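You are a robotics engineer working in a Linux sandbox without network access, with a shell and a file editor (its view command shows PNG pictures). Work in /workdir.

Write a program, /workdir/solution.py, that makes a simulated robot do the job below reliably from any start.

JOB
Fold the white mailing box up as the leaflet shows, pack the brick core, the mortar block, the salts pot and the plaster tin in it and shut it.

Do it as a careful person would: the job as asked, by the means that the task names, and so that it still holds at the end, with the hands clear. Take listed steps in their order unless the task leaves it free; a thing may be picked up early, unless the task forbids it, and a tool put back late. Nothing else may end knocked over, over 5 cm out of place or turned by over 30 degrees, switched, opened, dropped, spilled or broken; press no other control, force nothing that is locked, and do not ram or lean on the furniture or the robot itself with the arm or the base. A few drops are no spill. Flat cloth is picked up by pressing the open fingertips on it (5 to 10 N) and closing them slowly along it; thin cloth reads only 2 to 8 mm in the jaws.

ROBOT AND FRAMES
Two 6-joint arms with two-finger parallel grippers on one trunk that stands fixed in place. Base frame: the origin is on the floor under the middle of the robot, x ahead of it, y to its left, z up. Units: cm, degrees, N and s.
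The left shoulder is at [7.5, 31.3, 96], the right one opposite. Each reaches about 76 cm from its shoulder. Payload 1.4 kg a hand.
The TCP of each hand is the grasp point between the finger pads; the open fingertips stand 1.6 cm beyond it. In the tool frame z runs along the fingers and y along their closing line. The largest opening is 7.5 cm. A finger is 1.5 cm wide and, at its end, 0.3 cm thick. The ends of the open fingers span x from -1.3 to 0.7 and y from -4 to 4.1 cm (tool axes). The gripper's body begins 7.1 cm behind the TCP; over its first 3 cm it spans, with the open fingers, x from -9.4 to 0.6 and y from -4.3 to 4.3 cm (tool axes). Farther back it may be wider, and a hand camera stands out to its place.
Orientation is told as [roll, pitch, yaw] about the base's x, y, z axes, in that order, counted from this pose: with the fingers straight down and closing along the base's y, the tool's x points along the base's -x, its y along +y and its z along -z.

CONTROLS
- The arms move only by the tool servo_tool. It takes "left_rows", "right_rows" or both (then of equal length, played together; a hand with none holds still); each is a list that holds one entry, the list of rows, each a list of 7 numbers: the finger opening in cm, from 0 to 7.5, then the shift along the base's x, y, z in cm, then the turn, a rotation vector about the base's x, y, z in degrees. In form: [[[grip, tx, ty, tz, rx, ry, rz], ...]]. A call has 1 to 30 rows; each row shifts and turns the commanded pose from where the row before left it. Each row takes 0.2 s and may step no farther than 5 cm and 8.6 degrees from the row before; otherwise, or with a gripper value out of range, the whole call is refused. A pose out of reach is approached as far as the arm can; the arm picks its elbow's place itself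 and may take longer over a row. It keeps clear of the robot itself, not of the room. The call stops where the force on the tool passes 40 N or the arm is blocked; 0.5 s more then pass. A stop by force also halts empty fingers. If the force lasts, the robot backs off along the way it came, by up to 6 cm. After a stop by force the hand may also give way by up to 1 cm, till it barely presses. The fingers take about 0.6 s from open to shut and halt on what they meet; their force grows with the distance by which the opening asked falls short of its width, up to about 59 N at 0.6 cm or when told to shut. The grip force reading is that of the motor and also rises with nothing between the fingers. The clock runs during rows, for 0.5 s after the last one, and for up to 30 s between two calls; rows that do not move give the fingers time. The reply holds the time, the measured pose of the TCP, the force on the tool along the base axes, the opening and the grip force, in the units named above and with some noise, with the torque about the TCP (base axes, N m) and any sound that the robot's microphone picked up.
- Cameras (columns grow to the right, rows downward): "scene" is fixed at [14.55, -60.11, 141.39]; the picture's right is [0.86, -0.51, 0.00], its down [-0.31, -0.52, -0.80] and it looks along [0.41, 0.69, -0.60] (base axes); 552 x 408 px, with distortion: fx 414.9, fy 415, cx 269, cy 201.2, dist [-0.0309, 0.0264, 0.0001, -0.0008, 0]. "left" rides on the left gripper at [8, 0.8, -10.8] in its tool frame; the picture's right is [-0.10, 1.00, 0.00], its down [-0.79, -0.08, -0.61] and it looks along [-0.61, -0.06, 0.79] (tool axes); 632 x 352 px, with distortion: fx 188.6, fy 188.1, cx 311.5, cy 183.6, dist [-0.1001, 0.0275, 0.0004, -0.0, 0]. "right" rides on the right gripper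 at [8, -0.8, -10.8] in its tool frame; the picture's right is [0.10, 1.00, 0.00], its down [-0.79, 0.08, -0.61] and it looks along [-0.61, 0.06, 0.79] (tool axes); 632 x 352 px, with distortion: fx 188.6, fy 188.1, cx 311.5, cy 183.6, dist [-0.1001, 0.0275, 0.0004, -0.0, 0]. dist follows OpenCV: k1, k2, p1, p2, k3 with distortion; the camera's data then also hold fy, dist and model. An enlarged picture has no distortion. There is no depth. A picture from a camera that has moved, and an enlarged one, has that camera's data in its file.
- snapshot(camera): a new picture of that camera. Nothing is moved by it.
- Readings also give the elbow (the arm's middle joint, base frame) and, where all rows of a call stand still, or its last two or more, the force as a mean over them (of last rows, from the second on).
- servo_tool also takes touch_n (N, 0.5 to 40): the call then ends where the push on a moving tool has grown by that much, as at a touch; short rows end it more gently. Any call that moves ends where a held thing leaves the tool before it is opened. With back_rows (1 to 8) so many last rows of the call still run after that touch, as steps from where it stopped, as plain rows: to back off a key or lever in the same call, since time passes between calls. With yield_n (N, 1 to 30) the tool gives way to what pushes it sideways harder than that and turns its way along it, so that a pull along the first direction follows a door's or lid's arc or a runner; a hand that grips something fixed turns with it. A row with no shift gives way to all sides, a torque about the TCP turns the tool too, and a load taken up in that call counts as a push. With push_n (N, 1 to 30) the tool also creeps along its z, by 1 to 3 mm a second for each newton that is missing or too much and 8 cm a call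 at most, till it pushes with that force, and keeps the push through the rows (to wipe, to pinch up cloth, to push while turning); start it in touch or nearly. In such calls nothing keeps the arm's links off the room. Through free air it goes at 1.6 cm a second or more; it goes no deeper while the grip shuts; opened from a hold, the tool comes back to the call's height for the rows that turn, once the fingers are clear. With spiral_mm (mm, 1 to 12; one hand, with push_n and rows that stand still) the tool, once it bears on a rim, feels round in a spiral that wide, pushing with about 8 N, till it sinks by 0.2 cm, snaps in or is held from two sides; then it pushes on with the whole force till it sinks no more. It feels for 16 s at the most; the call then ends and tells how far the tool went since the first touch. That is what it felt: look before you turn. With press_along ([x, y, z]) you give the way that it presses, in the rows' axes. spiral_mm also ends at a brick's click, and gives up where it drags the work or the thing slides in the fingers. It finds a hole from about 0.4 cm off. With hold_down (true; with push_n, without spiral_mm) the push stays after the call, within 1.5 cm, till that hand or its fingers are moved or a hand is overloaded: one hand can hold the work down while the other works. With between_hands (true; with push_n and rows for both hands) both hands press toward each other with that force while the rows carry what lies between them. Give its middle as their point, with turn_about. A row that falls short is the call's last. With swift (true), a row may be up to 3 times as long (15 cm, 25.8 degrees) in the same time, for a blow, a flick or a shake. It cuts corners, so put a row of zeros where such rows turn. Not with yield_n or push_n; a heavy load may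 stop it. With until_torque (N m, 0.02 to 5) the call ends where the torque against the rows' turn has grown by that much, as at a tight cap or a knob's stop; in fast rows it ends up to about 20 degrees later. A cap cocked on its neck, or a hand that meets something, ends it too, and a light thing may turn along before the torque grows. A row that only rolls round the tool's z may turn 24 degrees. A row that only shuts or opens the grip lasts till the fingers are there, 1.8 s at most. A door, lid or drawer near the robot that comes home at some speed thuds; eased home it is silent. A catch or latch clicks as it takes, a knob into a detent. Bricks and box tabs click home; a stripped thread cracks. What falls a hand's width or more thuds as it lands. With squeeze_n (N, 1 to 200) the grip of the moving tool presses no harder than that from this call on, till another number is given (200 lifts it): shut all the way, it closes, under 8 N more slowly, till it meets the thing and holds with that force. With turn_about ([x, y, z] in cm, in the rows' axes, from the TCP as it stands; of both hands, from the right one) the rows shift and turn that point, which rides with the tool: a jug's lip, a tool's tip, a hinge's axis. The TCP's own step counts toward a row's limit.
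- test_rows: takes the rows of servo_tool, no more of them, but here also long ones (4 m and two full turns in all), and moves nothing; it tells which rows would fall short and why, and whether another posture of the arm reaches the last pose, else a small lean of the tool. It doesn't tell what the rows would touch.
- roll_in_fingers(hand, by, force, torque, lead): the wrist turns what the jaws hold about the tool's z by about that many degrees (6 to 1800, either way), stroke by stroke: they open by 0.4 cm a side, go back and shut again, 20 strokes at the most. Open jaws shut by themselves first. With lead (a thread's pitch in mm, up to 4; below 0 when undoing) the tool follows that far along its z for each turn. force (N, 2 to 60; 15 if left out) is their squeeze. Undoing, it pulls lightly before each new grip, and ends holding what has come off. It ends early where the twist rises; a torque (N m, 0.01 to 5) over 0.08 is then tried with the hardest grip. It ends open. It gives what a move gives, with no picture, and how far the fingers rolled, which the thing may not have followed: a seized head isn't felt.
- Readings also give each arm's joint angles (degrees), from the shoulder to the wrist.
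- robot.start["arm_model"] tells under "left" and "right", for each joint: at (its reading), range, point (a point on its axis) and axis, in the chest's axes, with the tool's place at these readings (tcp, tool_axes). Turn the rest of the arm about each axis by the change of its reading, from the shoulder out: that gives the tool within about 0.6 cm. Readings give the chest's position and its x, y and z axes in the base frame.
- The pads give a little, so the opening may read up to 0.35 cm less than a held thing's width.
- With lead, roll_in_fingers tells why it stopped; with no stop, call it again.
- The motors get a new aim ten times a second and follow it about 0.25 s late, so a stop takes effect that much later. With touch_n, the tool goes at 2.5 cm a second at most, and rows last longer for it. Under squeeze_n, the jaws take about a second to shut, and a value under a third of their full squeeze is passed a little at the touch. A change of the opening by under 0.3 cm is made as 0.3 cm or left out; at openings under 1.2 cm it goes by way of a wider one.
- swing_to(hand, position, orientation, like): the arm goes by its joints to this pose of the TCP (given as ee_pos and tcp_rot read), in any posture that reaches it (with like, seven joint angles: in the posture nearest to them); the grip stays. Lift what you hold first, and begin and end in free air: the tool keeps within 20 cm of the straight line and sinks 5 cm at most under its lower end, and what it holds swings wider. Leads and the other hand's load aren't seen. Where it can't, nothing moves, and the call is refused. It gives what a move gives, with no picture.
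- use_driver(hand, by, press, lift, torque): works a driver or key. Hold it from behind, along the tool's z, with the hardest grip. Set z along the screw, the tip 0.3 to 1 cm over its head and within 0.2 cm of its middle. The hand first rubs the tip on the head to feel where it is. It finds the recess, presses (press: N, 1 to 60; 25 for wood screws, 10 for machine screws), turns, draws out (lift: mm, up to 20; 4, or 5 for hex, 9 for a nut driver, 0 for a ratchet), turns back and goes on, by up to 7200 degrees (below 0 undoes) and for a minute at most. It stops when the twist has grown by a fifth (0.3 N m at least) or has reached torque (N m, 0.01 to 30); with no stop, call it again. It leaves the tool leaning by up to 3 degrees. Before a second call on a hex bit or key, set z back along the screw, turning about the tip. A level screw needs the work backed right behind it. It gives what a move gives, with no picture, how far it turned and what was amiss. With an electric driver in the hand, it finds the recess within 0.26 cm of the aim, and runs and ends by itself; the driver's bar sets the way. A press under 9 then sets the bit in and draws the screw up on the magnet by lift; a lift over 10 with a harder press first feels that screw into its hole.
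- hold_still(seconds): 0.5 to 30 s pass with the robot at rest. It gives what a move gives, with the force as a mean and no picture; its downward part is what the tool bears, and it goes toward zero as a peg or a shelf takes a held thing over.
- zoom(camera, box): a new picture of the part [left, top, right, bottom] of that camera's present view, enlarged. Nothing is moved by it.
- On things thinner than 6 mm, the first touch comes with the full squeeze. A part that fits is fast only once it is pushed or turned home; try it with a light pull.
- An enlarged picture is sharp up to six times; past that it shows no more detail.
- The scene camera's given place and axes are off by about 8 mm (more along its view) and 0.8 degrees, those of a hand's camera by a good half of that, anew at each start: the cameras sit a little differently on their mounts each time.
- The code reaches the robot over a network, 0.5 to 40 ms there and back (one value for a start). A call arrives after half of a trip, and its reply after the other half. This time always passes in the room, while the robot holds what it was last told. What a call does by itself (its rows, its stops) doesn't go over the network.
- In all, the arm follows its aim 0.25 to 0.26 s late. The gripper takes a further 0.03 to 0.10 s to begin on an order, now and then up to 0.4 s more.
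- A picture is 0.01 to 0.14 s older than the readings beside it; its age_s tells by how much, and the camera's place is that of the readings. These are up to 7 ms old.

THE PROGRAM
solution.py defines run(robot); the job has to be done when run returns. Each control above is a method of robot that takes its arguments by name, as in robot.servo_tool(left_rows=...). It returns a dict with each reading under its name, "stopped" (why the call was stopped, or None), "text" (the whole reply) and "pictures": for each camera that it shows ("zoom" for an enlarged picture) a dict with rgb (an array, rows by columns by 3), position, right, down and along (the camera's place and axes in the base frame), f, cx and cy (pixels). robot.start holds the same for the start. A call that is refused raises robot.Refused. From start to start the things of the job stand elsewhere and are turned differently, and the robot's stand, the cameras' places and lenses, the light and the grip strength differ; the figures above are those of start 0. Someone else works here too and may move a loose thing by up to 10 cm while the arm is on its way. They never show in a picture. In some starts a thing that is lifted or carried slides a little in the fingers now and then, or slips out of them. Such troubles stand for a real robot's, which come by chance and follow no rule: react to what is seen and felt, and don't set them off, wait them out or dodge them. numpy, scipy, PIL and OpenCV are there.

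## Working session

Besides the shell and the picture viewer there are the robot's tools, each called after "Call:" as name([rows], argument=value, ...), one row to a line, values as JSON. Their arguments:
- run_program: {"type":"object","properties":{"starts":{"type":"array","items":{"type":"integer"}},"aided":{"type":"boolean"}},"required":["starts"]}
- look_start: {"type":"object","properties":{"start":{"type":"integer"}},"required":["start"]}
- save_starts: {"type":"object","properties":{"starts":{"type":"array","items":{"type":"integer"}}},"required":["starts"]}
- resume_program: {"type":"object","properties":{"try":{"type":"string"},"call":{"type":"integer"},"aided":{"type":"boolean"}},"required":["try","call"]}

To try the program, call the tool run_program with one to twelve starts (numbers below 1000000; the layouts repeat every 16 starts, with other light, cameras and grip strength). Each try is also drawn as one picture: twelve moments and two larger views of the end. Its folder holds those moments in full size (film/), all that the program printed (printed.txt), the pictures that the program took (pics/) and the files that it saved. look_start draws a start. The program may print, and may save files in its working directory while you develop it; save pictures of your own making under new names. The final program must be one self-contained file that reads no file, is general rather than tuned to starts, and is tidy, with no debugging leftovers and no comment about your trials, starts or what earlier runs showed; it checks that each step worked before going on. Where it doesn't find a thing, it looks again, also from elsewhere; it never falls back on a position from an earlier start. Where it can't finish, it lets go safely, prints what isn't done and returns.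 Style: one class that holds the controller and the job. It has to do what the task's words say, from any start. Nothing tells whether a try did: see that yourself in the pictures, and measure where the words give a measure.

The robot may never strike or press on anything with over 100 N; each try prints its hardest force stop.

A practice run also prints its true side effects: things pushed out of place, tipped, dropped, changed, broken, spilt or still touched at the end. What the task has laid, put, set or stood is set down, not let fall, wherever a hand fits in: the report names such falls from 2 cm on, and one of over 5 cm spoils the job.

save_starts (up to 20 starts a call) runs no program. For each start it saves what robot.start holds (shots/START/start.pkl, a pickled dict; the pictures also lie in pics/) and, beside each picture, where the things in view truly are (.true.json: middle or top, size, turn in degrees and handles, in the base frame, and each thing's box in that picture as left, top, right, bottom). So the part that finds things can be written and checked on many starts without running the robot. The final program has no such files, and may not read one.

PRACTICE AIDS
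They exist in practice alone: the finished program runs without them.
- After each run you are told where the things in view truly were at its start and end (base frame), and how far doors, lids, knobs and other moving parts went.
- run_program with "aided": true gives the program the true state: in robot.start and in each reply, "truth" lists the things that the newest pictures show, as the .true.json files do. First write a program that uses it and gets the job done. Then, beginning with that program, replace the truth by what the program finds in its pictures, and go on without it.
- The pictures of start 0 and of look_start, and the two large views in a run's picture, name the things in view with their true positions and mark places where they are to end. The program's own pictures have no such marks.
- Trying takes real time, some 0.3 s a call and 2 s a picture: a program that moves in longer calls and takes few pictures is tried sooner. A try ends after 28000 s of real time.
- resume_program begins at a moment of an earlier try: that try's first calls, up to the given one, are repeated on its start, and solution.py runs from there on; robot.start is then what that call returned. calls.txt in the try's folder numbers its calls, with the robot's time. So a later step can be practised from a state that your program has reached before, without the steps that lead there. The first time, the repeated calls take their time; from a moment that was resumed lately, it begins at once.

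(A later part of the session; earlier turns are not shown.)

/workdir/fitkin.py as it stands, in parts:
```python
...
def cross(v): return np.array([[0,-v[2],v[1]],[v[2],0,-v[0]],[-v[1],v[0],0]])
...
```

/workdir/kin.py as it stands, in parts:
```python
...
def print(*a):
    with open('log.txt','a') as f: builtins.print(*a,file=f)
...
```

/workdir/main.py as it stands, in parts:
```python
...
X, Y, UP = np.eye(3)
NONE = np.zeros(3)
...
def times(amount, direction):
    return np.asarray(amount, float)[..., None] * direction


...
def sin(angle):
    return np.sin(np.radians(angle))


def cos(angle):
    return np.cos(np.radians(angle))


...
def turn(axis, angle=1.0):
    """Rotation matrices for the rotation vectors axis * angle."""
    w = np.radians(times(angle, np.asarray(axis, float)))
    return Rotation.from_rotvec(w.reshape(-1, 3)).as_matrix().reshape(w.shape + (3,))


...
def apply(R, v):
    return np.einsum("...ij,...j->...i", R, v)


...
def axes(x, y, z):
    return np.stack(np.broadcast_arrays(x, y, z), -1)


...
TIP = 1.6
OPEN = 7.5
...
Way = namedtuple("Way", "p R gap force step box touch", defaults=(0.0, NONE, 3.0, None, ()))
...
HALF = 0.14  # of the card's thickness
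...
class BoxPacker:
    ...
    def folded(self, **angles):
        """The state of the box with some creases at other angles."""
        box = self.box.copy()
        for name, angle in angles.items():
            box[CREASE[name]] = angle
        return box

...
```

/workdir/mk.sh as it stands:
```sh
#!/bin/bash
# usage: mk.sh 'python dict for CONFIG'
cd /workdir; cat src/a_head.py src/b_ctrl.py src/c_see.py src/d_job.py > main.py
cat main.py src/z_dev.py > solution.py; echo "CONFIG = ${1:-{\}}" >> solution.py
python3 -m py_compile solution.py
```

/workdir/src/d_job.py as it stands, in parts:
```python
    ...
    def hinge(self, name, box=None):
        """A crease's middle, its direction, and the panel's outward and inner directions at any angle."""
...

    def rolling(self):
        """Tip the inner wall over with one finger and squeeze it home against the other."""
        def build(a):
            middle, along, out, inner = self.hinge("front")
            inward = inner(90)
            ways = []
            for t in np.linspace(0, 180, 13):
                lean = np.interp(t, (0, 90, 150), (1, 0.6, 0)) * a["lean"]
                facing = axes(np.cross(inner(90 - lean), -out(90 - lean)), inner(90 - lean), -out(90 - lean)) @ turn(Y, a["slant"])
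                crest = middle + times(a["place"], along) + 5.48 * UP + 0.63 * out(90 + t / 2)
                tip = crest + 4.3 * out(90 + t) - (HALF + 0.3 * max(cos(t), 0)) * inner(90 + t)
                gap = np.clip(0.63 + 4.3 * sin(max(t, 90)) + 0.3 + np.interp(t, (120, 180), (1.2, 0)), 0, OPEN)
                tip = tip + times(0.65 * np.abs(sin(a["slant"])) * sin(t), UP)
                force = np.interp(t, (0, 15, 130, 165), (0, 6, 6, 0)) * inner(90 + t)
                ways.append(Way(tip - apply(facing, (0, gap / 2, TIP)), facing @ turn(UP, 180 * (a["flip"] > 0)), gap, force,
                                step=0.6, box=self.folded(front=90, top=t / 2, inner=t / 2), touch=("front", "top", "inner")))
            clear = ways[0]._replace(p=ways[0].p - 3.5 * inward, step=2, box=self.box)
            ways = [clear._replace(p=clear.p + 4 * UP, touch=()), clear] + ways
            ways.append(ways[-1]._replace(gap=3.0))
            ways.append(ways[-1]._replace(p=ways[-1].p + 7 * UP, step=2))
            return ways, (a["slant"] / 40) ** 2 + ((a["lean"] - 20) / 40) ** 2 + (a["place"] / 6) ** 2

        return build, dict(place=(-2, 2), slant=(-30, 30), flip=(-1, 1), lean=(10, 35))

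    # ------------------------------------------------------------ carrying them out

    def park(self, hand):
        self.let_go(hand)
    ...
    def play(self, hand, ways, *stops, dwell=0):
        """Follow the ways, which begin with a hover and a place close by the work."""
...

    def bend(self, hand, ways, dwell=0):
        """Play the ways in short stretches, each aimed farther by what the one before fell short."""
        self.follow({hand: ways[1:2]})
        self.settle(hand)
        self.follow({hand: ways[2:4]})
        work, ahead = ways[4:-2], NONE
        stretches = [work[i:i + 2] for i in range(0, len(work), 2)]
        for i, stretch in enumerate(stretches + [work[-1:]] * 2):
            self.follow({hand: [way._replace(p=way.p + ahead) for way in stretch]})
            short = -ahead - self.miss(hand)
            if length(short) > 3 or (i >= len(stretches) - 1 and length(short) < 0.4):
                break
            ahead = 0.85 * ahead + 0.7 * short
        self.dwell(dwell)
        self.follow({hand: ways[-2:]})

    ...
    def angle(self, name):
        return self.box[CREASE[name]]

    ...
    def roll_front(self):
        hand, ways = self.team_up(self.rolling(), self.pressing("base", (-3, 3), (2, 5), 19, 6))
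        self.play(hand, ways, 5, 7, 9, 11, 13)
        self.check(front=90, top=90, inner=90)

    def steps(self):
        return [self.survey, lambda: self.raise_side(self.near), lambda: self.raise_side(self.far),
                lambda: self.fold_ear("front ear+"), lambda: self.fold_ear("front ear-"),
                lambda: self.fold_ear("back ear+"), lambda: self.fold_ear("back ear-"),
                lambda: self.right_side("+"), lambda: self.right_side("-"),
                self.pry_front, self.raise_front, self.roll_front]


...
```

```bash
cd /workdir
python3 - <<'E'
s=open('src/d_job.py').read()
a=s.index('    def rolling('); b=s.index('    # ------------------------------------------------------------ carrying them out')
s=s[:a]+'''    def rolling(self):
        """Tip the inner wall over with one finger and squeeze it home against the other."""
        def build(a):
            middle, along, out, inner = self.hinge("front")
            first, bent = self.angle("front"), self.angle("top") + self.angle("inner")
            stages = [(first, bent), (first / 2 + 44, bent + 5)] + [(88, t) for t in np.linspace(bent + 10, 180, 14)]
            ways = []
            for front, t in stages:
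                aim = 90 - np.interp(t, (0, 90, 150), (1, 0.6, 0)) * a["lean"]
                facing = axes(np.cross(inner(aim), -out(aim)), inner(aim), -out(aim)) @ turn(Y, a["slant"])
                crest = middle + times(a["place"], along) + 5.48 * out(front) + 0.63 * out(front + t / 2)
                tip = crest + 4.1 * out(front + t) - (HALF + 0.3 * max(cos(t), 0)) * inner(front + t)
                gap = np.clip(0.63 + 4.1 * sin(max(t, 90)) + 0.3 + np.interp(t, (120, 180), (1.2, 0)), 0, OPEN)
                tip = tip + times(0.65 * np.abs(sin(a["slant"])) * sin(t), UP)
                force = np.interp(t - bent, (0, 5, 25, 60, 130 - bent, 165 - bent), (1, 1.7, 6, 4, 3, 0)) * inner(front + t)
                ways.append(Way(tip - apply(facing, (0, gap / 2, TIP)), facing @ turn(UP, 180 * (a["flip"] > 0)), gap, force,
                                step=0.6, box=self.folded(front=front, top=t / 2, inner=t / 2), touch=("front", "top", "inner")))
            clear = ways[0]._replace(p=ways[0].p + 2.5 * out(0), force=NONE, step=2)
            ways = [clear._replace(p=clear.p + 4 * UP, touch=()), clear] + ways
            ways.append(ways[-1]._replace(gap=0))
            ways.append(ways[-1]._replace(gap=3.0))
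            ways.append(ways[-1]._replace(p=ways[-1].p + 7 * UP, step=2))
            return ways, (a["slant"] / 40) ** 2 + ((a["lean"] - 20) / 40) ** 2 + (a["place"] / 6) ** 2

        return build, dict(place=(-2, 2), slant=(-30, 30), flip=(-1, 1), lean=(0, 35))

'''+s[b:]
s=s.replace("self.play(hand, ways, 5, 7, 9, 11, 13)","self.play(hand, ways, *range(4, 19))")
open('src/d_job.py','w').write(s)
E
./mk.sh "{'resume':'031_start12/state11','until':12,'cheat':True,'verbose':1}"
```

```text
(no output)
```

Call:
resume_program(try="031_start12", call=305, aided=true)

```text
start 12: the program ran to its end; ended at 567 s after 33 calls; force stops 0; side effects: lab box is still touched; lab box inner is still touched; picture: runs/032_start12/film.png
truly, at the start (base frame, cm): white mailing box middle [44.7, -0.7, 74.1], turned 23.0 degrees; brick core middle [41.2, 47.7, 75.4], turned -167.0 degrees; white mailing box inside top [44.7, -0.5, 74.3], turned 23.0 degrees; mortar block middle [61.8, 45.7, 75.4], turned 29.0 degrees; salts pot middle [58.8, -26.2, 75.5], turned 160.0 degrees; plaster tin middle [33.2, -27.1, 75.3], turned -158.0 degrees; white mailing box left side middle [32.8, -5.7, 74.1], turned to 0.0 degrees (shut 90.0, open 0.0); white mailing box left front ear middle [36.8, -15.1, 74.1], turned to -0.0 degrees (shut 90.0, open 0.0); white mailing box left back ear middle [28.9, 3.8, 74.1], turned to 0.0 degrees (shut 90.0, open 0.0); white mailing box front wall middle [48.8, -10.3, 74.1], turned to -0.0 degrees (shut 90.0, open 0.0); white mailing box wall top middle [50.0, -13.1, 74.1], turned to -0.0 degrees (shut 90.0, open 0.0); white mailing box left lid wing middle [25.9, 13.8, 74.1], turned to 0.0 degrees (shut 90.0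, open 0.0); white mailing box lid middle [36.9, 18.1, 74.1], turned to 0.0 degrees (shut 90.0, open 0.0); white mailing box inner wall middle [51.1, -15.9, 74.1], turned to -0.0 degrees (shut 90.0, open 0.0); white mailing box lid flap middle [33.2, 26.8, 74.1], turned to 0.0 degrees (shut 90.0, open 0.0); white mailing box back wall middle [40.7, 9.0, 74.1], turned to -0.0 degrees (shut 90.0, open 0.0)
truly, at the end (base frame, cm): white mailing box middle [45.3, -0.5, 74.1], turned 24.0 degrees; brick core middle [41.2, 47.7, 75.4], turned -167.0 degrees; white mailing box inside top [45.2, -0.4, 74.3], turned 24.0 degrees; mortar block middle [61.8, 45.7, 75.4], turned 29.0 degrees; salts pot middle [58.8, -26.2, 75.5], turned 160.0 degrees; plaster tin middle [33.2, -27.1, 75.3], turned -158.0 degrees; white mailing box inner wall middle [48.0, -6.6, 81.6], turned to 21.8 degrees (shut 90.0, open 0.0); white mailing box wall top middle [48.9, -8.7, 79.7], turned to 48.3 degrees (shut 90.0, open 0.0); white mailing box right back ear middle [49.5, 9.2, 77.4], turned to 91.2 degrees (shut 90.0, open 0.0); white mailing box back wall middle [41.1, 9.0, 74.2], turned to 0.0 degrees (shut 90.0, open 0.0); white mailing box front wall middle [48.7, -8.2, 76.8], turned to 74.2 degrees (shut 90.0, open 0.0); white mailing box right side middle [55.0, 3.8, 76.9], turned to 80.0 degrees (shut 90.0, open 0.0); white mailing box left front ear middle [41.2, -10.3, 77.3], turned to 90.7 degrees (shut 90.0, open 0.0); white mailing box left back ear middle [35.2, 3.3, 77.3], turned to 85.6 degrees (shut 90.0, open 0.0); white mailing box right front ear middle [55.4, -4.2, 77.4], turned to 88.9 degrees (shut 90.0, open 0.0); white mailing box left side middle [35.6, -4.8, 76.9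], turned to 80.6 degrees (shut 90.0, open 0.0)
truly, parts that move: white mailing box left side turns from 90 (shut) to 0 (open) degrees: 0 at the start, 0 to 91.9 on the way, 80.6 at the end; white mailing box left front ear turns from 90 (shut) to 0 (open) degrees: -0 at the start, -1.3 to 151.8 on the way, 90.7 at the end; white mailing box left back ear turns from 90 (shut) to 0 (open) degrees: 0 at the start, -1.3 to 145.6 on the way, 85.6 at the end; white mailing box front wall turns from 90 (shut) to 0 (open) degrees: -0 at the start, -0.2 to 96.6 on the way, 74.2 at the end; white mailing box wall top turns from 90 (shut) to 0 (open) degrees: -0 at the start, -1.5 to 53.2 on the way, 48.3 at the end; white mailing box left lid wing turns from 90 (shut) to 0 (open) degrees: 0 at the start, 0 to 0 on the way, 0 at the end; white mailing box lid turns from 90 (shut) to 0 (open) degrees: 0 at the start, 0 to 0 on the way, -0 at the end; white mailing box inner wall turns from 90 (shut) to 0 (open) degrees: -0 at the start, -1 to 31.6 on the way, 21.8 at the end
```

```bash
cd /workdir; cat runs/032_start12/log.txt | cut -c1-200
```

```text
== 11 roll_front call 305
 c306 l | front=53 be-=86 fe-=91 s-=77 be+=91 fe+=89 s+=80 at=45.3,-0.5,24/0
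  plan right 2.8 {right:{place:-1.5 slant:-25.5 flip:-0.3 lean:29.9} left:{u:3.0 v:4.3 heading:38.0 lean:-6.7 tip:0.0}}
 c309 l 0.2 -0.3 0.4 F 0.8 -0.5 -21.4 g 6.05 | 
 c319 r -0.0 0.6 0.1 F -0.2 0.5 0.5 g 6.32 | front=74
 c320 r -0.1 0.6 -0.1 F -0.7 1.4 0.4 g 6.29 | front=91 inner=4 fe+=92 top=5
 c321 r -0.2 1.2 -0.3 F -1.0 2.7 -0.8 g 6.29 | front=94 inner=10 fe-=110 fe+=115 top=12
 c322 r -0.2 1.0 -0.2 F -0.4 2.7 -2.8 g 6.32 | front=96 inner=13 fe-=118 fe+=127 s+=78 top=16
 c323 r -0.2 0.8 -0.1 F -0.0 1.9 -3.4 g 6.32 | fe-=120 s-=75 fe+=129 top=25
 c324 r -0.3 0.7 -0.1 F -0.3 0.7 -3.1 g 6.32 | top=36
 c325 r -0.3 0.6 0.1 F 0.3 0.3 -4.6 g 6.32 | fe-=117 fe+=126 top=47
 c326 r -0.2 0.5 0.6 F 1.6 0.1 -7.9 g 6.32 | fe-=120 top=51
 c327 r -0.2 0.6 1.2 F 3.2 -0.3 -12.6 g 6.35 | inner=20 fe-=122 fe+=128 s+=76
 c328 r -0.2 0.9 2.0 F 4.6 -1.3 -15.2 g 5.86 | inner=25 s-=77 fe+=126 top=48
 c329 r -0.2 1.2 2.8 F 6.0 -2.4 -17.5 g 5.29 | inner=29 fe-=124
 c330 r -0.2 1.7 3.5 F 7.4 -3.2 -18.4 g 4.37 | inner=32 top=46
 c331 r -0.0 1.9 4.1 F 8.5 -2.9 -19.0 g 3.32 | fe-=126 s+=78
 c332 r 0.1 2.4 4.5 F 9.3 -2.2 -20.0 g 2.24 | top=48
 c333 r 0.4 2.5 4.8 F 9.6 -2.2 -20.8 g 0.92 | inner=29 s-=79 top=51
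 c334 r 0.8 2.4 4.7 F 8.7 -2.2 -19.3 | s+=80 top=53
 c335 r 0.8 0.5 0.6 F -0.8 -1.0 -0.5 g 2.94 | front=74 inner=22 fe-=91 s-=81 fe+=89 top=48
 c338 look 353/433 45.7 -0.2 24.5  | OFF top=87(48) inner=90(22)
== end call 338 front=74 inner=22 be-=86 fe-=91 s-=81 be+=91 fe+=89 s+=80 top=48 at=45.3,-0.5,24/0
```

```bash
cd /workdir
python3 - <<'E'
s=open('src/d_job.py').read()
s=s.replace('''            stages = [(first, bent), (first / 2 + 44, bent + 5)] + [(88, t) for t in np.linspace(bent + 10, 180, 14)]
''','''            stages = [(first, bent), (first / 2 + 43, bent + 2)] + [(87, t) for t in np.linspace(bent + 5, 180, 12)]
''').replace("np.interp(t - bent, (0, 5, 25, 60, 130 - bent, 165 - bent), (1, 1.7, 6, 4, 3, 0)) * inner(front + t)","np.interp(t, (bent, bent + 5, bent + 20, 130, 165), (0.5, 1.5, 3.5, 3.5, 0)) * inner(front + t)")
s=s.replace("self.play(hand, ways, *range(4, 19))","self.bend(hand, ways, size=1)")
s=s.replace("def bend(self, hand, ways, dwell=0):","def bend(self, hand, ways, dwell=0, size=2):").replace("[work[i:i + 2] for i in range(0, len(work), 2)]","[work[i:i + size] for i in range(0, len(work), size)]")
s=s.replace("self.raise_front, self.roll_front]","self.raise_front, self.roll_front, self.roll_front]")
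open('src/d_job.py','w').write(s)
E
./mk.sh "{'resume':'032_start12/state12','until':13,'cheat':True,'verbose':1}"
```

```text
(no output)
```

Call:
resume_program(try="032_start12", call=338, aided=true)

```text
start 12: the program ran to its end; ended at 605 s after 25 calls; force stops 0; side effects: none; picture: runs/033_start12/film.png
truly, at the start (base frame, cm): white mailing box middle [44.7, -0.7, 74.1], turned 23.0 degrees; brick core middle [41.2, 47.7, 75.4], turned -167.0 degrees; white mailing box inside top [44.7, -0.5, 74.3], turned 23.0 degrees; mortar block middle [61.8, 45.7, 75.4], turned 29.0 degrees; salts pot middle [58.8, -26.2, 75.5], turned 160.0 degrees; plaster tin middle [33.2, -27.1, 75.3], turned -158.0 degrees; white mailing box left side middle [32.8, -5.7, 74.1], turned to 0.0 degrees (shut 90.0, open 0.0); white mailing box left front ear middle [36.8, -15.1, 74.1], turned to -0.0 degrees (shut 90.0, open 0.0); white mailing box left back ear middle [28.9, 3.8, 74.1], turned to 0.0 degrees (shut 90.0, open 0.0); white mailing box front wall middle [48.8, -10.3, 74.1], turned to -0.0 degrees (shut 90.0, open 0.0); white mailing box wall top middle [50.0, -13.1, 74.1], turned to -0.0 degrees (shut 90.0, open 0.0); white mailing box left lid wing middle [25.9, 13.8, 74.1], turned to 0.0 degrees (shut 90.0, open 0.0); white mailing box lid middle [36.9, 18.1, 74.1], turned to 0.0 degrees (shut 90.0, open 0.0); white mailing box inner wall middle [51.1, -15.9, 74.1], turned to -0.0 degrees (shut 90.0, open 0.0); white mailing box lid flap middle [33.2, 26.8, 74.1], turned to 0.0 degrees (shut 90.0, open 0.0); white mailing box back wall middle [40.7, 9.0, 74.1], turned to -0.0 degrees (shut 90.0, open 0.0)
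truly, at the end (base frame, cm): white mailing box middle [44.8, -0.3, 74.2], turned 22.0 degrees; brick core middle [41.2, 47.7, 75.4], turned -167.0 degrees; white mailing box inside top [44.7, -0.2, 74.3], turned 22.0 degrees; mortar block middle [61.8, 45.7, 75.4], turned 29.0 degrees; salts pot middle [58.8, -26.2, 75.5], turned 160.0 degrees; plaster tin middle [33.2, -27.1, 75.3], turned -158.0 degrees; white mailing box left back ear middle [34.8, 3.8, 77.3], turned to 85.4 degrees (shut 90.0, open 0.0); white mailing box inner wall middle [48.0, -8.5, 81.2], turned to 52.6 degrees (shut 90.0, open 0.0); white mailing box back wall middle [40.9, 9.4, 74.2], turned to -0.0 degrees (shut 90.0, open 0.0); white mailing box wall top middle [48.8, -10.3, 79.0], turned to 30.4 degrees (shut 90.0, open 0.0); white mailing box left side middle [34.9, -4.3, 76.9], turned to 80.6 degrees (shut 90.0, open 0.0); white mailing box front wall middle [48.2, -8.9, 76.4], turned to 55.6 degrees (shut 90.0, open 0.0); white mailing box right front ear middle [54.7, -4.3, 77.4], turned to 88.8 degrees (shut 90.0, open 0.0); white mailing box right back ear middle [49.2, 9.3, 77.4], turned to 91.1 degrees (shut 90.0, open 0.0); white mailing box left front ear middle [40.4, -10.0, 77.3], turned to 89.0 degrees (shut 90.0, open 0.0); white mailing box right side middle [54.6, 3.6, 76.9], turned to 80.0 degrees (shut 90.0, open 0.0)
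truly, parts that move: white mailing box left side turns from 90 (shut) to 0 (open) degrees: 0 at the start, 0 to 84.5 on the way, 80.6 at the end; white mailing box left front ear turns from 90 (shut) to 0 (open) degrees: -0 at the start, -0 to 126.9 on the way, 89 at the end; white mailing box left back ear turns from 90 (shut) to 0 (open) degrees: 0 at the start, 0 to 85.6 on the way, 85.4 at the end; white mailing box front wall turns from 90 (shut) to 0 (open) degrees: -0 at the start, -0 to 96.6 on the way, 55.6 at the end; white mailing box wall top turns from 90 (shut) to 0 (open) degrees: -0 at the start, -0 to 53.2 on the way, 30.4 at the end; white mailing box left lid wing turns from 90 (shut) to 0 (open) degrees: 0 at the start, 0 to 0 on the way, 0 at the end; white mailing box lid turns from 90 (shut) to 0 (open) degrees: 0 at the start, 0 to 0 on the way, -0 at the end; white mailing box inner wall turns from 90 (shut) to 0 (open) degrees: -0 at the start, -0 to 100.9 on the way, 52.6 at the end
```

```bash
cd /workdir; cat runs/033_start12/log.txt | cut -c1-200
```

```text
== 12 roll_front call 338
 c339 l | front=74 inner=22 be-=86 fe-=91 s-=81 be+=91 fe+=89 s+=80 top=48 at=45.3,-0.5,24/0
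  plan right 2.3 {right:{place:1.1 slant:-10.7 flip:-0.9 lean:30.5} left:{u:-2.7 v:4.5 heading:-32.9 lean:-27.6 tip:0.0}}
 c342 look 115/179 45.5 -0.2 24.3 front=55 inner=14 top=30 at=45.1,-0.6,23/0 | OFF front=73(55) top=48(30) inner=22(14)
 c343 l -0.4 0.1 0.3 F 1.2 -1.5 -22.5 g 6.08 | 
 c348 r 0.7 0.0 1.0 F -1.4 -0.1 0.1 g 6.24 | 
 c351 r -0.0 0.4 -0.3 F -0.5 -0.2 1.4 g 6.24 | front=72
 c352 r -0.1 0.2 -0.4 F -0.1 0.5 -0.3 g 6.24 | front=87 top=35
 c353 r -0.1 0.5 -0.4 F -0.4 0.4 -0.6 g 6.24 | front=91 inner=17 fe-=96 fe+=96 top=39
 c354 r -0.1 0.5 -0.1 F 0.0 0.3 -2.6 g 6.24 | inner=19 top=44
 c355 r -0.1 0.6 0.3 F 0.1 -0.3 -4.7 g 6.26 | inner=28 fe-=98 fe+=98
 c356 r -0.1 0.7 0.6 F 0.1 -1.2 -6.2 g 6.26 | inner=47 top=40
 c357 r -0.2 0.8 1.2 F 0.5 -2.0 -8.0 g 5.97 | inner=58 fe-=96 fe+=96 top=38
 c358 r -0.1 0.8 1.8 F 1.2 -2.4 -9.6 g 5.7 | inner=72 fe-=94 fe+=94 s+=82 top=35
 c359 r -0.1 0.9 2.5 F 1.8 -3.1 -11.5 g 4.94 | inner=84 s-=83
 c360 r -0.2 1.3 3.2 F 2.4 -3.3 -11.8 g 4.02 | inner=91
   ## stopped in row 3 (right hand): the held thing left the tool; the commanded pose is now the measured one
   ## stopped stopped in row 3 (right hand): the held thing left the tool; the commanded pose is now the measured one
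, in follow
    self.send(aims, **options)
    ~~~~~~~~~^^^^^^^^^^^^^^^^^
  File "solution.py", line 408, in send
    raise Setback("the arm stopped: " + why)
<run_path>.Setback: the arm stopped: stopped in row 3 (right hand): the held thing left the tool; the commanded pose is now the measured one

== end call 363 front=56 inner=53 be-=85 fe-=89 s-=81 be+=91 fe+=89 s+=80 top=30 at=44.8,-0.3,22/0
```

```bash
cd /workdir; ls runs/033_start12/film runs/033_start12/pics; python3 -c "
from PIL import Image; import glob
f=sorted(glob.glob('runs/033_start12/film/*')); print(Image.open(f[0]).size)"
```

```text
runs/033_start12/film:
00_531s.png
01_531s.png
02_559s.png
03_559s.png
04_559s.png
05_559s.png
06_585s.png
07_585s.png
08_585s.png
09_585s.png
10_605s.png
11_605s.png

runs/033_start12/pics:
388_right.json
388_right.png
392_left.json
392_left.png
395_scene.json
395_scene.png
396_left.json
396_left.png
397_right.json
397_right.png
(640, 400)
```

View /workdir/runs/033_start12/film.png

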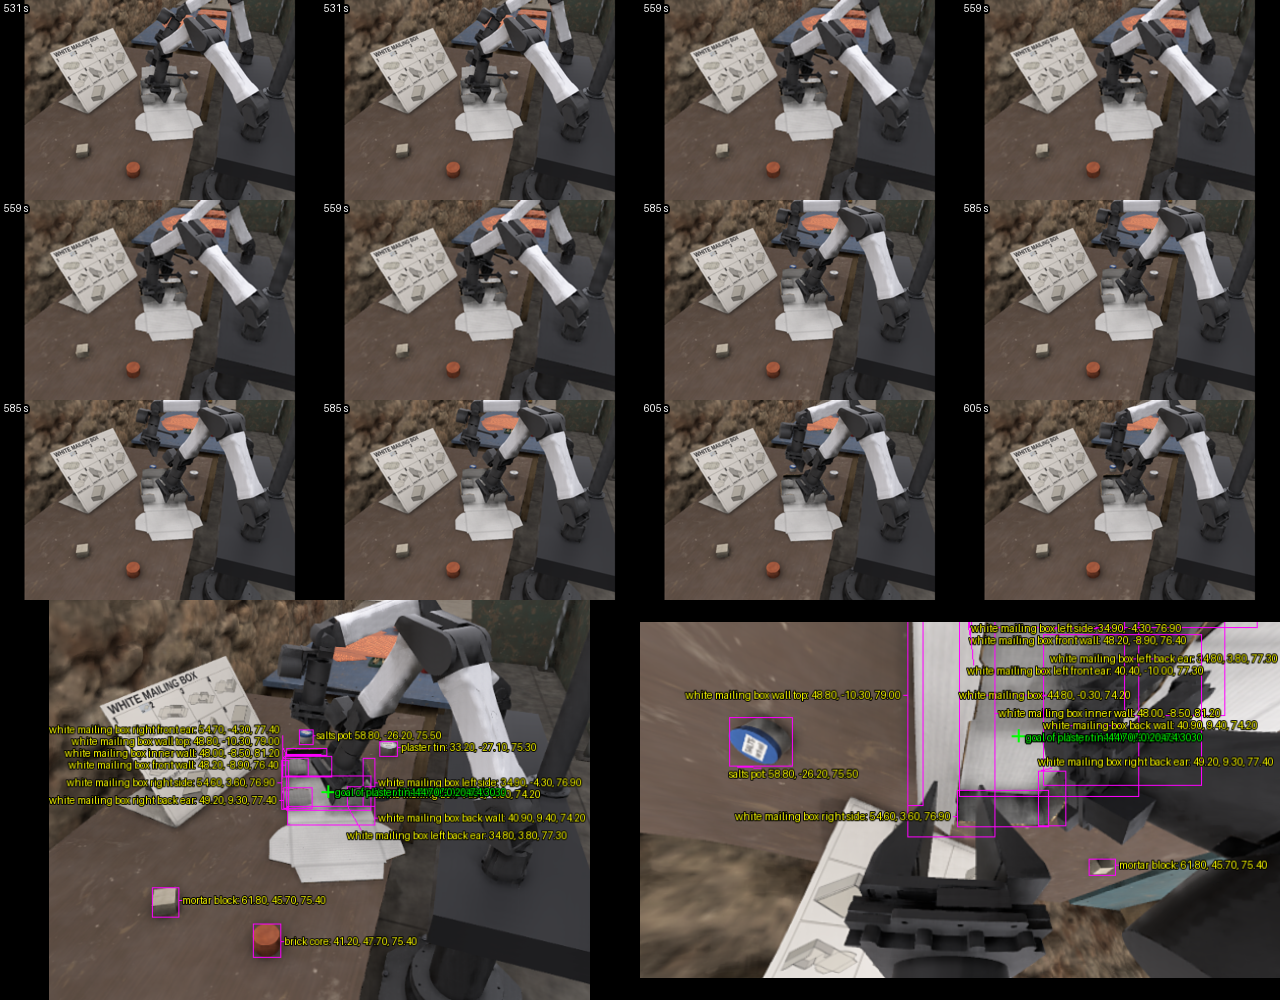

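```bash
cd /workdir && ls && wc -l src/*.py && cat mk.sh && cat src/a_head.py
```

```text
__pycache__
exp.py
fake.py
fc2.py
fc3.py
fitcam.py
fitcol.py
fitkin.py
fo.py
fr.py
kin.py
lay.py
main.py
mk.sh
mont.py
ov.py
pics
runs
shots
solution.py
src
start0
t1.py
t_fit.py
vis.py
wr.py
  314 src/a_head.py
  307 src/b_ctrl.py
  134 src/c_see.py
  347 src/d_job.py
  113 src/z_dev.py
 1215 total
#!/bin/bash
# usage: mk.sh 'python dict for CONFIG'
cd /workdir; cat src/a_head.py src/b_ctrl.py src/c_see.py src/d_job.py > main.py
cat main.py src/z_dev.py > solution.py; echo "CONFIG = ${1:-{\}}" >> solution.py
python3 -m py_compile solution.py
"""Folds the white mailing box, packs the four samples in it and shuts it.

One model holds the flat-pack box (a tree of hinged panels) and the errors of
both arms and all cameras. It is fitted to the card's outline in the pictures
after every step. Each step is a family of hand paths, from which a search
picks the one that keeps farthest from all limits and obstacles.

Units are cm, degrees and N. On the flat card, u runs across the side walls
and v towards the lid.
"""
from collections import namedtuple

import cv2
import numpy as np
from scipy.ndimage import map_coordinates
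from scipy.spatial.transform import Rotation

HANDS = ("left", "right")
OTHER = {"left": "right", "right": "left"}
X, Y, UP = np.eye(3)
NONE = np.zeros(3)
TABLE = 74.0


# ---------------------------------------------------------------- geometry

def vec(*parts):
    return np.stack(np.broadcast_arrays(*parts), -1).astype(float)


def times(amount, direction):
    return np.asarray(amount, float)[..., None] * direction


def dot(a, b):
    return np.einsum("...i,...i->...", a, b)


def length(v):
    return np.sqrt(dot(v, v))


def unit(v):
    return v / (length(v)[..., None] + 1e-12)


def sin(angle):
    return np.sin(np.radians(angle))


def cos(angle):
    return np.cos(np.radians(angle))


def atan(y, x):
    return np.degrees(np.arctan2(y, x))


def turn(axis, angle=1.0):
    """Rotation matrices for the rotation vectors axis * angle."""
    w = np.radians(times(angle, np.asarray(axis, float)))
    return Rotation.from_rotvec(w.reshape(-1, 3)).as_matrix().reshape(w.shape + (3,))


def rotvec(R):
    w = Rotation.from_matrix(R.reshape(-1, 3, 3)).as_rotvec()
    return np.degrees(w).reshape(R.shape[:-1])


def apply(R, v):
    return np.einsum("...ij,...j->...i", R, v)


def inverse(R):
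    return np.swapaxes(R, -1, -2)


def axes(x, y, z):
    return np.stack(np.broadcast_arrays(x, y, z), -1)


# ---------------------------------------------------------------- the arms

DOWN = np.diag([-1.0, 1.0, -1.0])
MOUNT = {"left": np.array([6.0, 30.0, 96.0]), "right": np.array([6.0, -30.0, 96.0])}
SHOULDER, UPPER, FORE, CRANK, WRIST, HAND, OFFSET = 2.0, 26.4, 25.23, 13.77, 7.37, 16.65, 4.4
LOWEST = np.array([-148.0, -88.0, 18.0, -88.0, -88.0, -118.0])
HIGHEST = np.array([148.0, 118.0, 175.0, 88.0, 88.0, 118.0])
SERVO_GIVE = np.degrees(0.01 / np.array([80, 80, 80, 10, 10, 10]))  # degrees per N cm
LINK_GIVE = np.array([0, 0.001, 0.002, 0.006, 0.008, 0])
FRICTION = np.array([0.3, 0.78, 0.55, 0.45, 0.5, 0.4])  # how far a joint trails its aim
TIP = 1.6
OPEN = 7.5


def arm_links(hand, q):
    """Origins and axes of upper arm, forearm, wrist and tool, and the joints' points and axes."""
    swing, lift, elbow, pitch, yaw, roll = np.moveaxis(q, -1, 0)
    out = vec(cos(swing), sin(swing), 0)
    side = np.cross(UP, out)
    upper, fore, wrist, across = (
        times(sin(a), out) + times(cos(a), UP)
        for a in (lift, lift + elbow - CRANK, lift + elbow + pitch, lift + elbow + pitch - 90))
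    at_shoulder = MOUNT[hand] + SHOULDER * out
    at_elbow = at_shoulder + UPPER * upper
    at_wrist = at_elbow + FORE * fore
    at_hand = at_wrist + WRIST * wrist
    z = times(cos(yaw), wrist) + times(sin(yaw), side)
    x = times(-cos(roll), across) + times(sin(roll), np.cross(across, z))
    origins = np.stack([at_shoulder, at_elbow, at_wrist, at_hand + HAND * z + OFFSET * x], -2)
    frames = [axes(a, side, np.cross(a, side)) for a in (upper, fore, wrist)]
    frames = np.stack(frames + [axes(x, np.cross(z, x), z)], -3)
    points = np.stack([MOUNT[hand] + 0 * out, at_shoulder, at_elbow, at_wrist, at_hand, at_hand], -2)
    return origins, frames, points, np.stack([UP + 0 * out, side, side, side, across, z], -2)


def tool_pose(hand, q):
    origins, frames = arm_links(hand, q)[:2]
    return origins[..., 3, :], frames[..., 3, :, :]


def arm_joints(hand, p, R):
    """Joint angles for a tool pose. Beyond reach, the elbow angle runs past straight."""
    x, z = R[..., 0], R[..., 2]
    at_hand = p - HAND * z - OFFSET * x - MOUNT[hand]
    swing = atan(at_hand[..., 1], at_hand[..., 0])
    out = vec(cos(swing), sin(swing), 0)
    lean = atan(dot(z, out), -z[..., 2])
    yaw = np.degrees(np.arcsin(np.clip(dot(z, np.cross(UP, out)), -1, 1)))
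    across = times(cos(lean), out) + times(sin(lean), UP)
    roll = atan(dot(x, np.cross(across, z)), -dot(x, across))
    ahead = dot(at_hand, out) - SHOULDER - WRIST * sin(lean)
    above = at_hand[..., 2] + WRIST * cos(lean)
    span = np.hypot(ahead, above)
    bend = np.degrees(np.arccos(np.clip((span ** 2 - UPPER ** 2 - FORE ** 2) / (2 * UPPER * FORE), -1, 1)))
    lift = atan(ahead, above) - atan(FORE * sin(bend), UPPER + FORE * cos(bend))
    elbow = bend + CRANK - 3 * np.maximum(span - UPPER - FORE, 0)
    return vec(swing, lift, elbow, 180 - lean - lift - elbow, yaw, roll)


def joint_load(hand, q, force):
    """Joint torques with which the fingertips push with this force."""
    origins, frames, points, hinges = arm_links(hand, q)
    tip = origins[..., 3, :] + TIP * frames[..., 3, :, 2]
    return dot(np.cross(hinges, tip[..., None, :] - points), force[..., None, :])


def own_weight(hand, q):
    """Torques that the arm's weight puts on its joints 2 to 5, in about N m."""
    origins, _, points, hinges = arm_links(hand, q)
    ends = np.concatenate([points[..., 1:5, :], origins[..., 3:, :]], -2)
    centres = (ends[..., :-1, :] + ends[..., 1:, :]) / 2
    masses = np.triu(np.tile([0.14, 0.1, 0.08, 0.07], (4, 1)))
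    levers = masses @ centres - masses.sum(1)[:, None] * points[..., 1:5, :]
    return dot(np.cross(levers, -UP), hinges[..., 1:5, :])


def arm_balls():
    """Balls that fill the arm: link, x, y, z, radius and the way that they move as the jaws open."""
    rods = [(0, (6, 0, 0), (26, 0, 0), 4.6, 4), (1, (1, 0, 6), (26, 0, -1), 3.7, 7),
            (2, (1.7, 0, -2.3), (7.2, 0, 6.6), 3.5, 3), (2, (0, -1.8, 0.4), (0, 1.8, 0.4), 3.4, 2),
            (3, (-4.4, 0, -17), (-4.4, 0, -11), 3.0, 3), (3, (4, 0, -11.5), (9.3, 0, -11.9), 1.9, 3)]
    rods += [(3, (x, -4.8, -8.2), (x, 4.8, -8.2), 1.5, 5) for x in (-8.2, -4.4, -0.6)]
    balls = [(link, *at, r, 0) for link, a, b, r, n in rods for at in np.linspace(a, b, n)]
    slices = [(-5.8, -8.4, 1.2, 4), (-4, -5.4, 0.9, 4), (-2.6, -4.0, 0.62, 4), (-1.4, -3.0, 0.42, 4),
              (-0.3, -2.1, 0.28, 3), (0.6, -1.35, 0.2, 3), (1.45, -0.5, 0.15, 2)]
    balls += [(3, x, jaw * r, z, r, jaw) for z, heel, r, n in slices
              for x in np.linspace(0.65 - r, heel, n) for jaw in (1, -1)]
    return np.array(balls)


BALLS = arm_balls()
LINK, RADIUS = BALLS[:, 0].astype(int), BALLS[:, 4]
FROM_TIP = np.where(LINK == 3, np.minimum(TIP - BALLS[:, 3], 14), 14)
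CAMERA_BALLS = (LINK == 3) & (BALLS[:, 1] > 3)
BULK = (RADIUS > 0.8) | (FROM_TIP < 0.5)

# A pose of one hand, the force that it is to push with, its speed in cm a
# row, and the state of the box with the panels that the fingers may touch.
Way = namedtuple("Way", "p R gap force step box touch", defaults=(0.0, NONE, 3.0, None, ()))


# ---------------------------------------------------------------- the box

HALF = 0.14  # of the card's thickness
Panel = namedtuple("Panel", "parent hinge outward outline")


def box_panels():
    def whole(half):
        return half + [(-u, v) for u, v in half[::-1]]

    panels = {
        "tilt+": Panel(None, (10.15, 0), (-1, 0), []),
        "tilt-": Panel("tilt+", (-10.15, 0), (1, 0), []),
        "base": Panel("tilt-", (0, 0), (0, 1), whole([(10.15, -7.67), (10.15, 7.67)])),
        "front": Panel("base", (0, -7.67), (0, -1), whole([(10.25, -13.15), (10.25, -7.67)])),
        "top": Panel("front", (0, -13.15), (0, -1), whole([(9.83, -13.78), (9.85, -13.15)])),
        "inner": Panel("top", (0, -13.78), (0, -1), whole(
            [(3.85, -19.1), (4.1, -19.4), (7.1, -19.4), (7.35, -19.1), (9.55, -19.1), (9.83, -13.78)])),
        "back": Panel("base", (0, 7.67), (0, 1), whole([(10.15, 7.67), (10.15, 13.17)])),
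        "lid": Panel("back", (0, 13.17), (0, 1), whole([(9.77, 13.17), (9.77, 27.46)])),
        "flap": Panel("lid", (0, 27.46), (0, 1), whole([(9.2, 27.46), (8.05, 32.25)])),
    }
    for tag, s in (("+", 1), ("-", -1)):
        wall = [(10.15, -7.4), (15.62, -7.4), (15.62, 7.3), (10.15, 7.3)]
        ear = [(10.5, 7.3), (15.41, 7.3), (15.41, 11.3), (14.42, 13.3), (10.5, 13.3)]
        wing = [(9.77, 13.8), (10.6, 14), (11.5, 14.55), (12.5, 15.65), (13.5, 17.15),
                (14.35, 18.95), (14.35, 25.05), (9.77, 26.85)]
        panels["side" + tag] = Panel("base", (10.15 * s, 0), (s, 0), [(u * s, v) for u, v in wall])
        panels["wing" + tag] = Panel("lid", (9.77 * s, 22), (s, 0), [(u * s, v) for u, v in wing])
        for end, t in (("front", -1), ("back", 1)):
            panels[end + " ear" + tag] = Panel("side" + tag, (12.95 * s, 7.3 * t), (0, t),
                                               [(u * s, v * t) for u, v in ear])
    return panels


PANELS = box_panels()
NAMES = list(PANELS)
CARD = [k for k, name in enumerate(NAMES) if PANELS[name].outline]
# The state of the box: x, y, z, two small tilts, its heading and then each crease's angle.
CREASE = {name: 6 + k for k, name in enumerate(NAMES)}


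def box_frames(box):
    """Axes and origin of each panel: they map a point of the flat card into the room."""
    placed = {None: (turn(UP, box[5]) @ turn([box[3], box[4], 0]), box[:3])}
    for name, panel in PANELS.items():
        R, origin = placed[panel.parent]
        hinge = np.array([*panel.hinge, 0])
        fold = turn(np.cross([*panel.outward, 0], UP), box[CREASE[name]])
        placed[name] = R @ fold, origin + R @ (hinge - fold @ hinge)
    return np.array([placed[n][0] for n in NAMES]), np.array([placed[n][1] for n in NAMES])


def card_tables():
    """Points along all panel edges, a map of the flat card, and which crease moves which panel."""
    points, outward, owner = [], [], []
    chart = np.full((600, 400), -1, np.int16)
    for k in CARD:
        corners = np.array(PANELS[NAMES[k]].outline)
        cv2.fillPoly(chart, [np.int32(np.round((corners + (20, 24)) * 10))], k)
        for a, b in zip(corners, np.roll(corners, -1, 0)):
            normal = unit(np.cross([*(b - a), 0], UP))
            normal *= np.sign(normal[:2] @ (a + b - 2 * corners.mean(0)))
            count = int(length(b - a) / 0.45)
            for i in range(count):
                points.append([*(a + (b - a) * (i + 0.5) / count), 0])
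                outward.append(normal)
                owner.append(k)
    moves = np.eye(len(NAMES), dtype=bool)
    for k, name in enumerate(NAMES):
        if PANELS[name].parent:
            moves[k] |= moves[NAMES.index(PANELS[name].parent)]
    return np.array(points), np.array(outward), np.array(owner), chart, moves


EDGE_POINTS, EDGE_OUTWARD, EDGE_OWNER, CHART, MOVES = card_tables()
BOUNDS = {k: (np.array([*np.min(PANELS[NAMES[k]].outline, 0), -HALF]),
              np.array([*np.max(PANELS[NAMES[k]].outline, 0), HALF])) for k in CARD}

# The estimated state. Of an arm: joint offsets, its mount, the sag of its links, its camera's mount.
ARM = {"left": slice(0, 22), "right": slice(22, 44)}
SCENE, BOX = slice(44, 50), slice(50, 56 + len(NAMES))
ARM_MEAN = [0] * 10 + [-0.6, 0] + [0.06, 0.2, 0.6, 0.9] + [0] * 6
ARM_SPREAD = [2.5] * 6 + [0.5] * 6 + [0.15, 0.25, 0.6, 0.6] + [0.35] * 3 + [0.5] * 3


# ---------------------------------------------------------------- cameras

def project(picture, position, R, points):
    """Pixels of points for a camera at this pose. Points far off its axis get a pixel outside."""
    local = (points - position) @ R
    ahead = local[..., 2] > 0.42 * length(local)
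    depth = np.where(ahead, local[..., 2], 1e3)
    x, y = local[..., 0] / depth, local[..., 1] / depth
    k1, k2, p1, p2, k3 = picture.get("dist", np.zeros(5))
    r2 = x * x + y * y
    scale = 1 + r2 * (k1 + r2 * (k2 + r2 * k3))
    column = picture["cx"] + picture["f"] * (x * scale + 2 * p1 * x * y + p2 * (r2 + 2 * x * x))
    row = picture["cy"] + picture.get("fy", picture["f"]) * (y * scale + p1 * (r2 + 2 * y * y) + 2 * p2 * x * y)
    return np.where(ahead[..., None], vec(column, row), -1e4)


def sample(image, pixels):
    return map_coordinates(image, [pixels[..., 1], pixels[..., 0]], order=1, cval=np.nan)


def stated_pose(picture):
    R = axes(picture["right"], picture["down"], picture["along"])
    return np.asarray(picture["position"], float), Rotation.from_matrix(R).as_matrix()


def cast(frames, eye, rays):
    """The panel that each ray meets first (-1 for none) and how far away."""
    met, nearest = np.full(rays.shape[:-1], -1), np.full(rays.shape[:-1], np.inf)
    for k in CARD:
        start, along = (eye - frames[1][k]) @ frames[0][k], rays @ frames[0][k]
        far = -start[2] / (along[..., 2] + 1e-12)
        at = np.clip(np.round((start[:2] + times(far, along[..., :2]) + (20, 24)) * 10), 0, (399, 599)).astype(int)
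        hit = (CHART[at[..., 1], at[..., 0]] == k) & (far > 0) & (far < nearest)
        met[hit], nearest[hit] = k, far[hit]
    return met, nearest


def unease(slack):
    """Below 1 while there is room to spare, and rising steeply when there is none."""
    short = np.minimum(slack, 0)
    return np.exp(-np.maximum(slack, 0)) - short + short ** 2 / 2


class Setback(Exception):
    """A step went wrong in a way that a new look and a new try may mend."""
```

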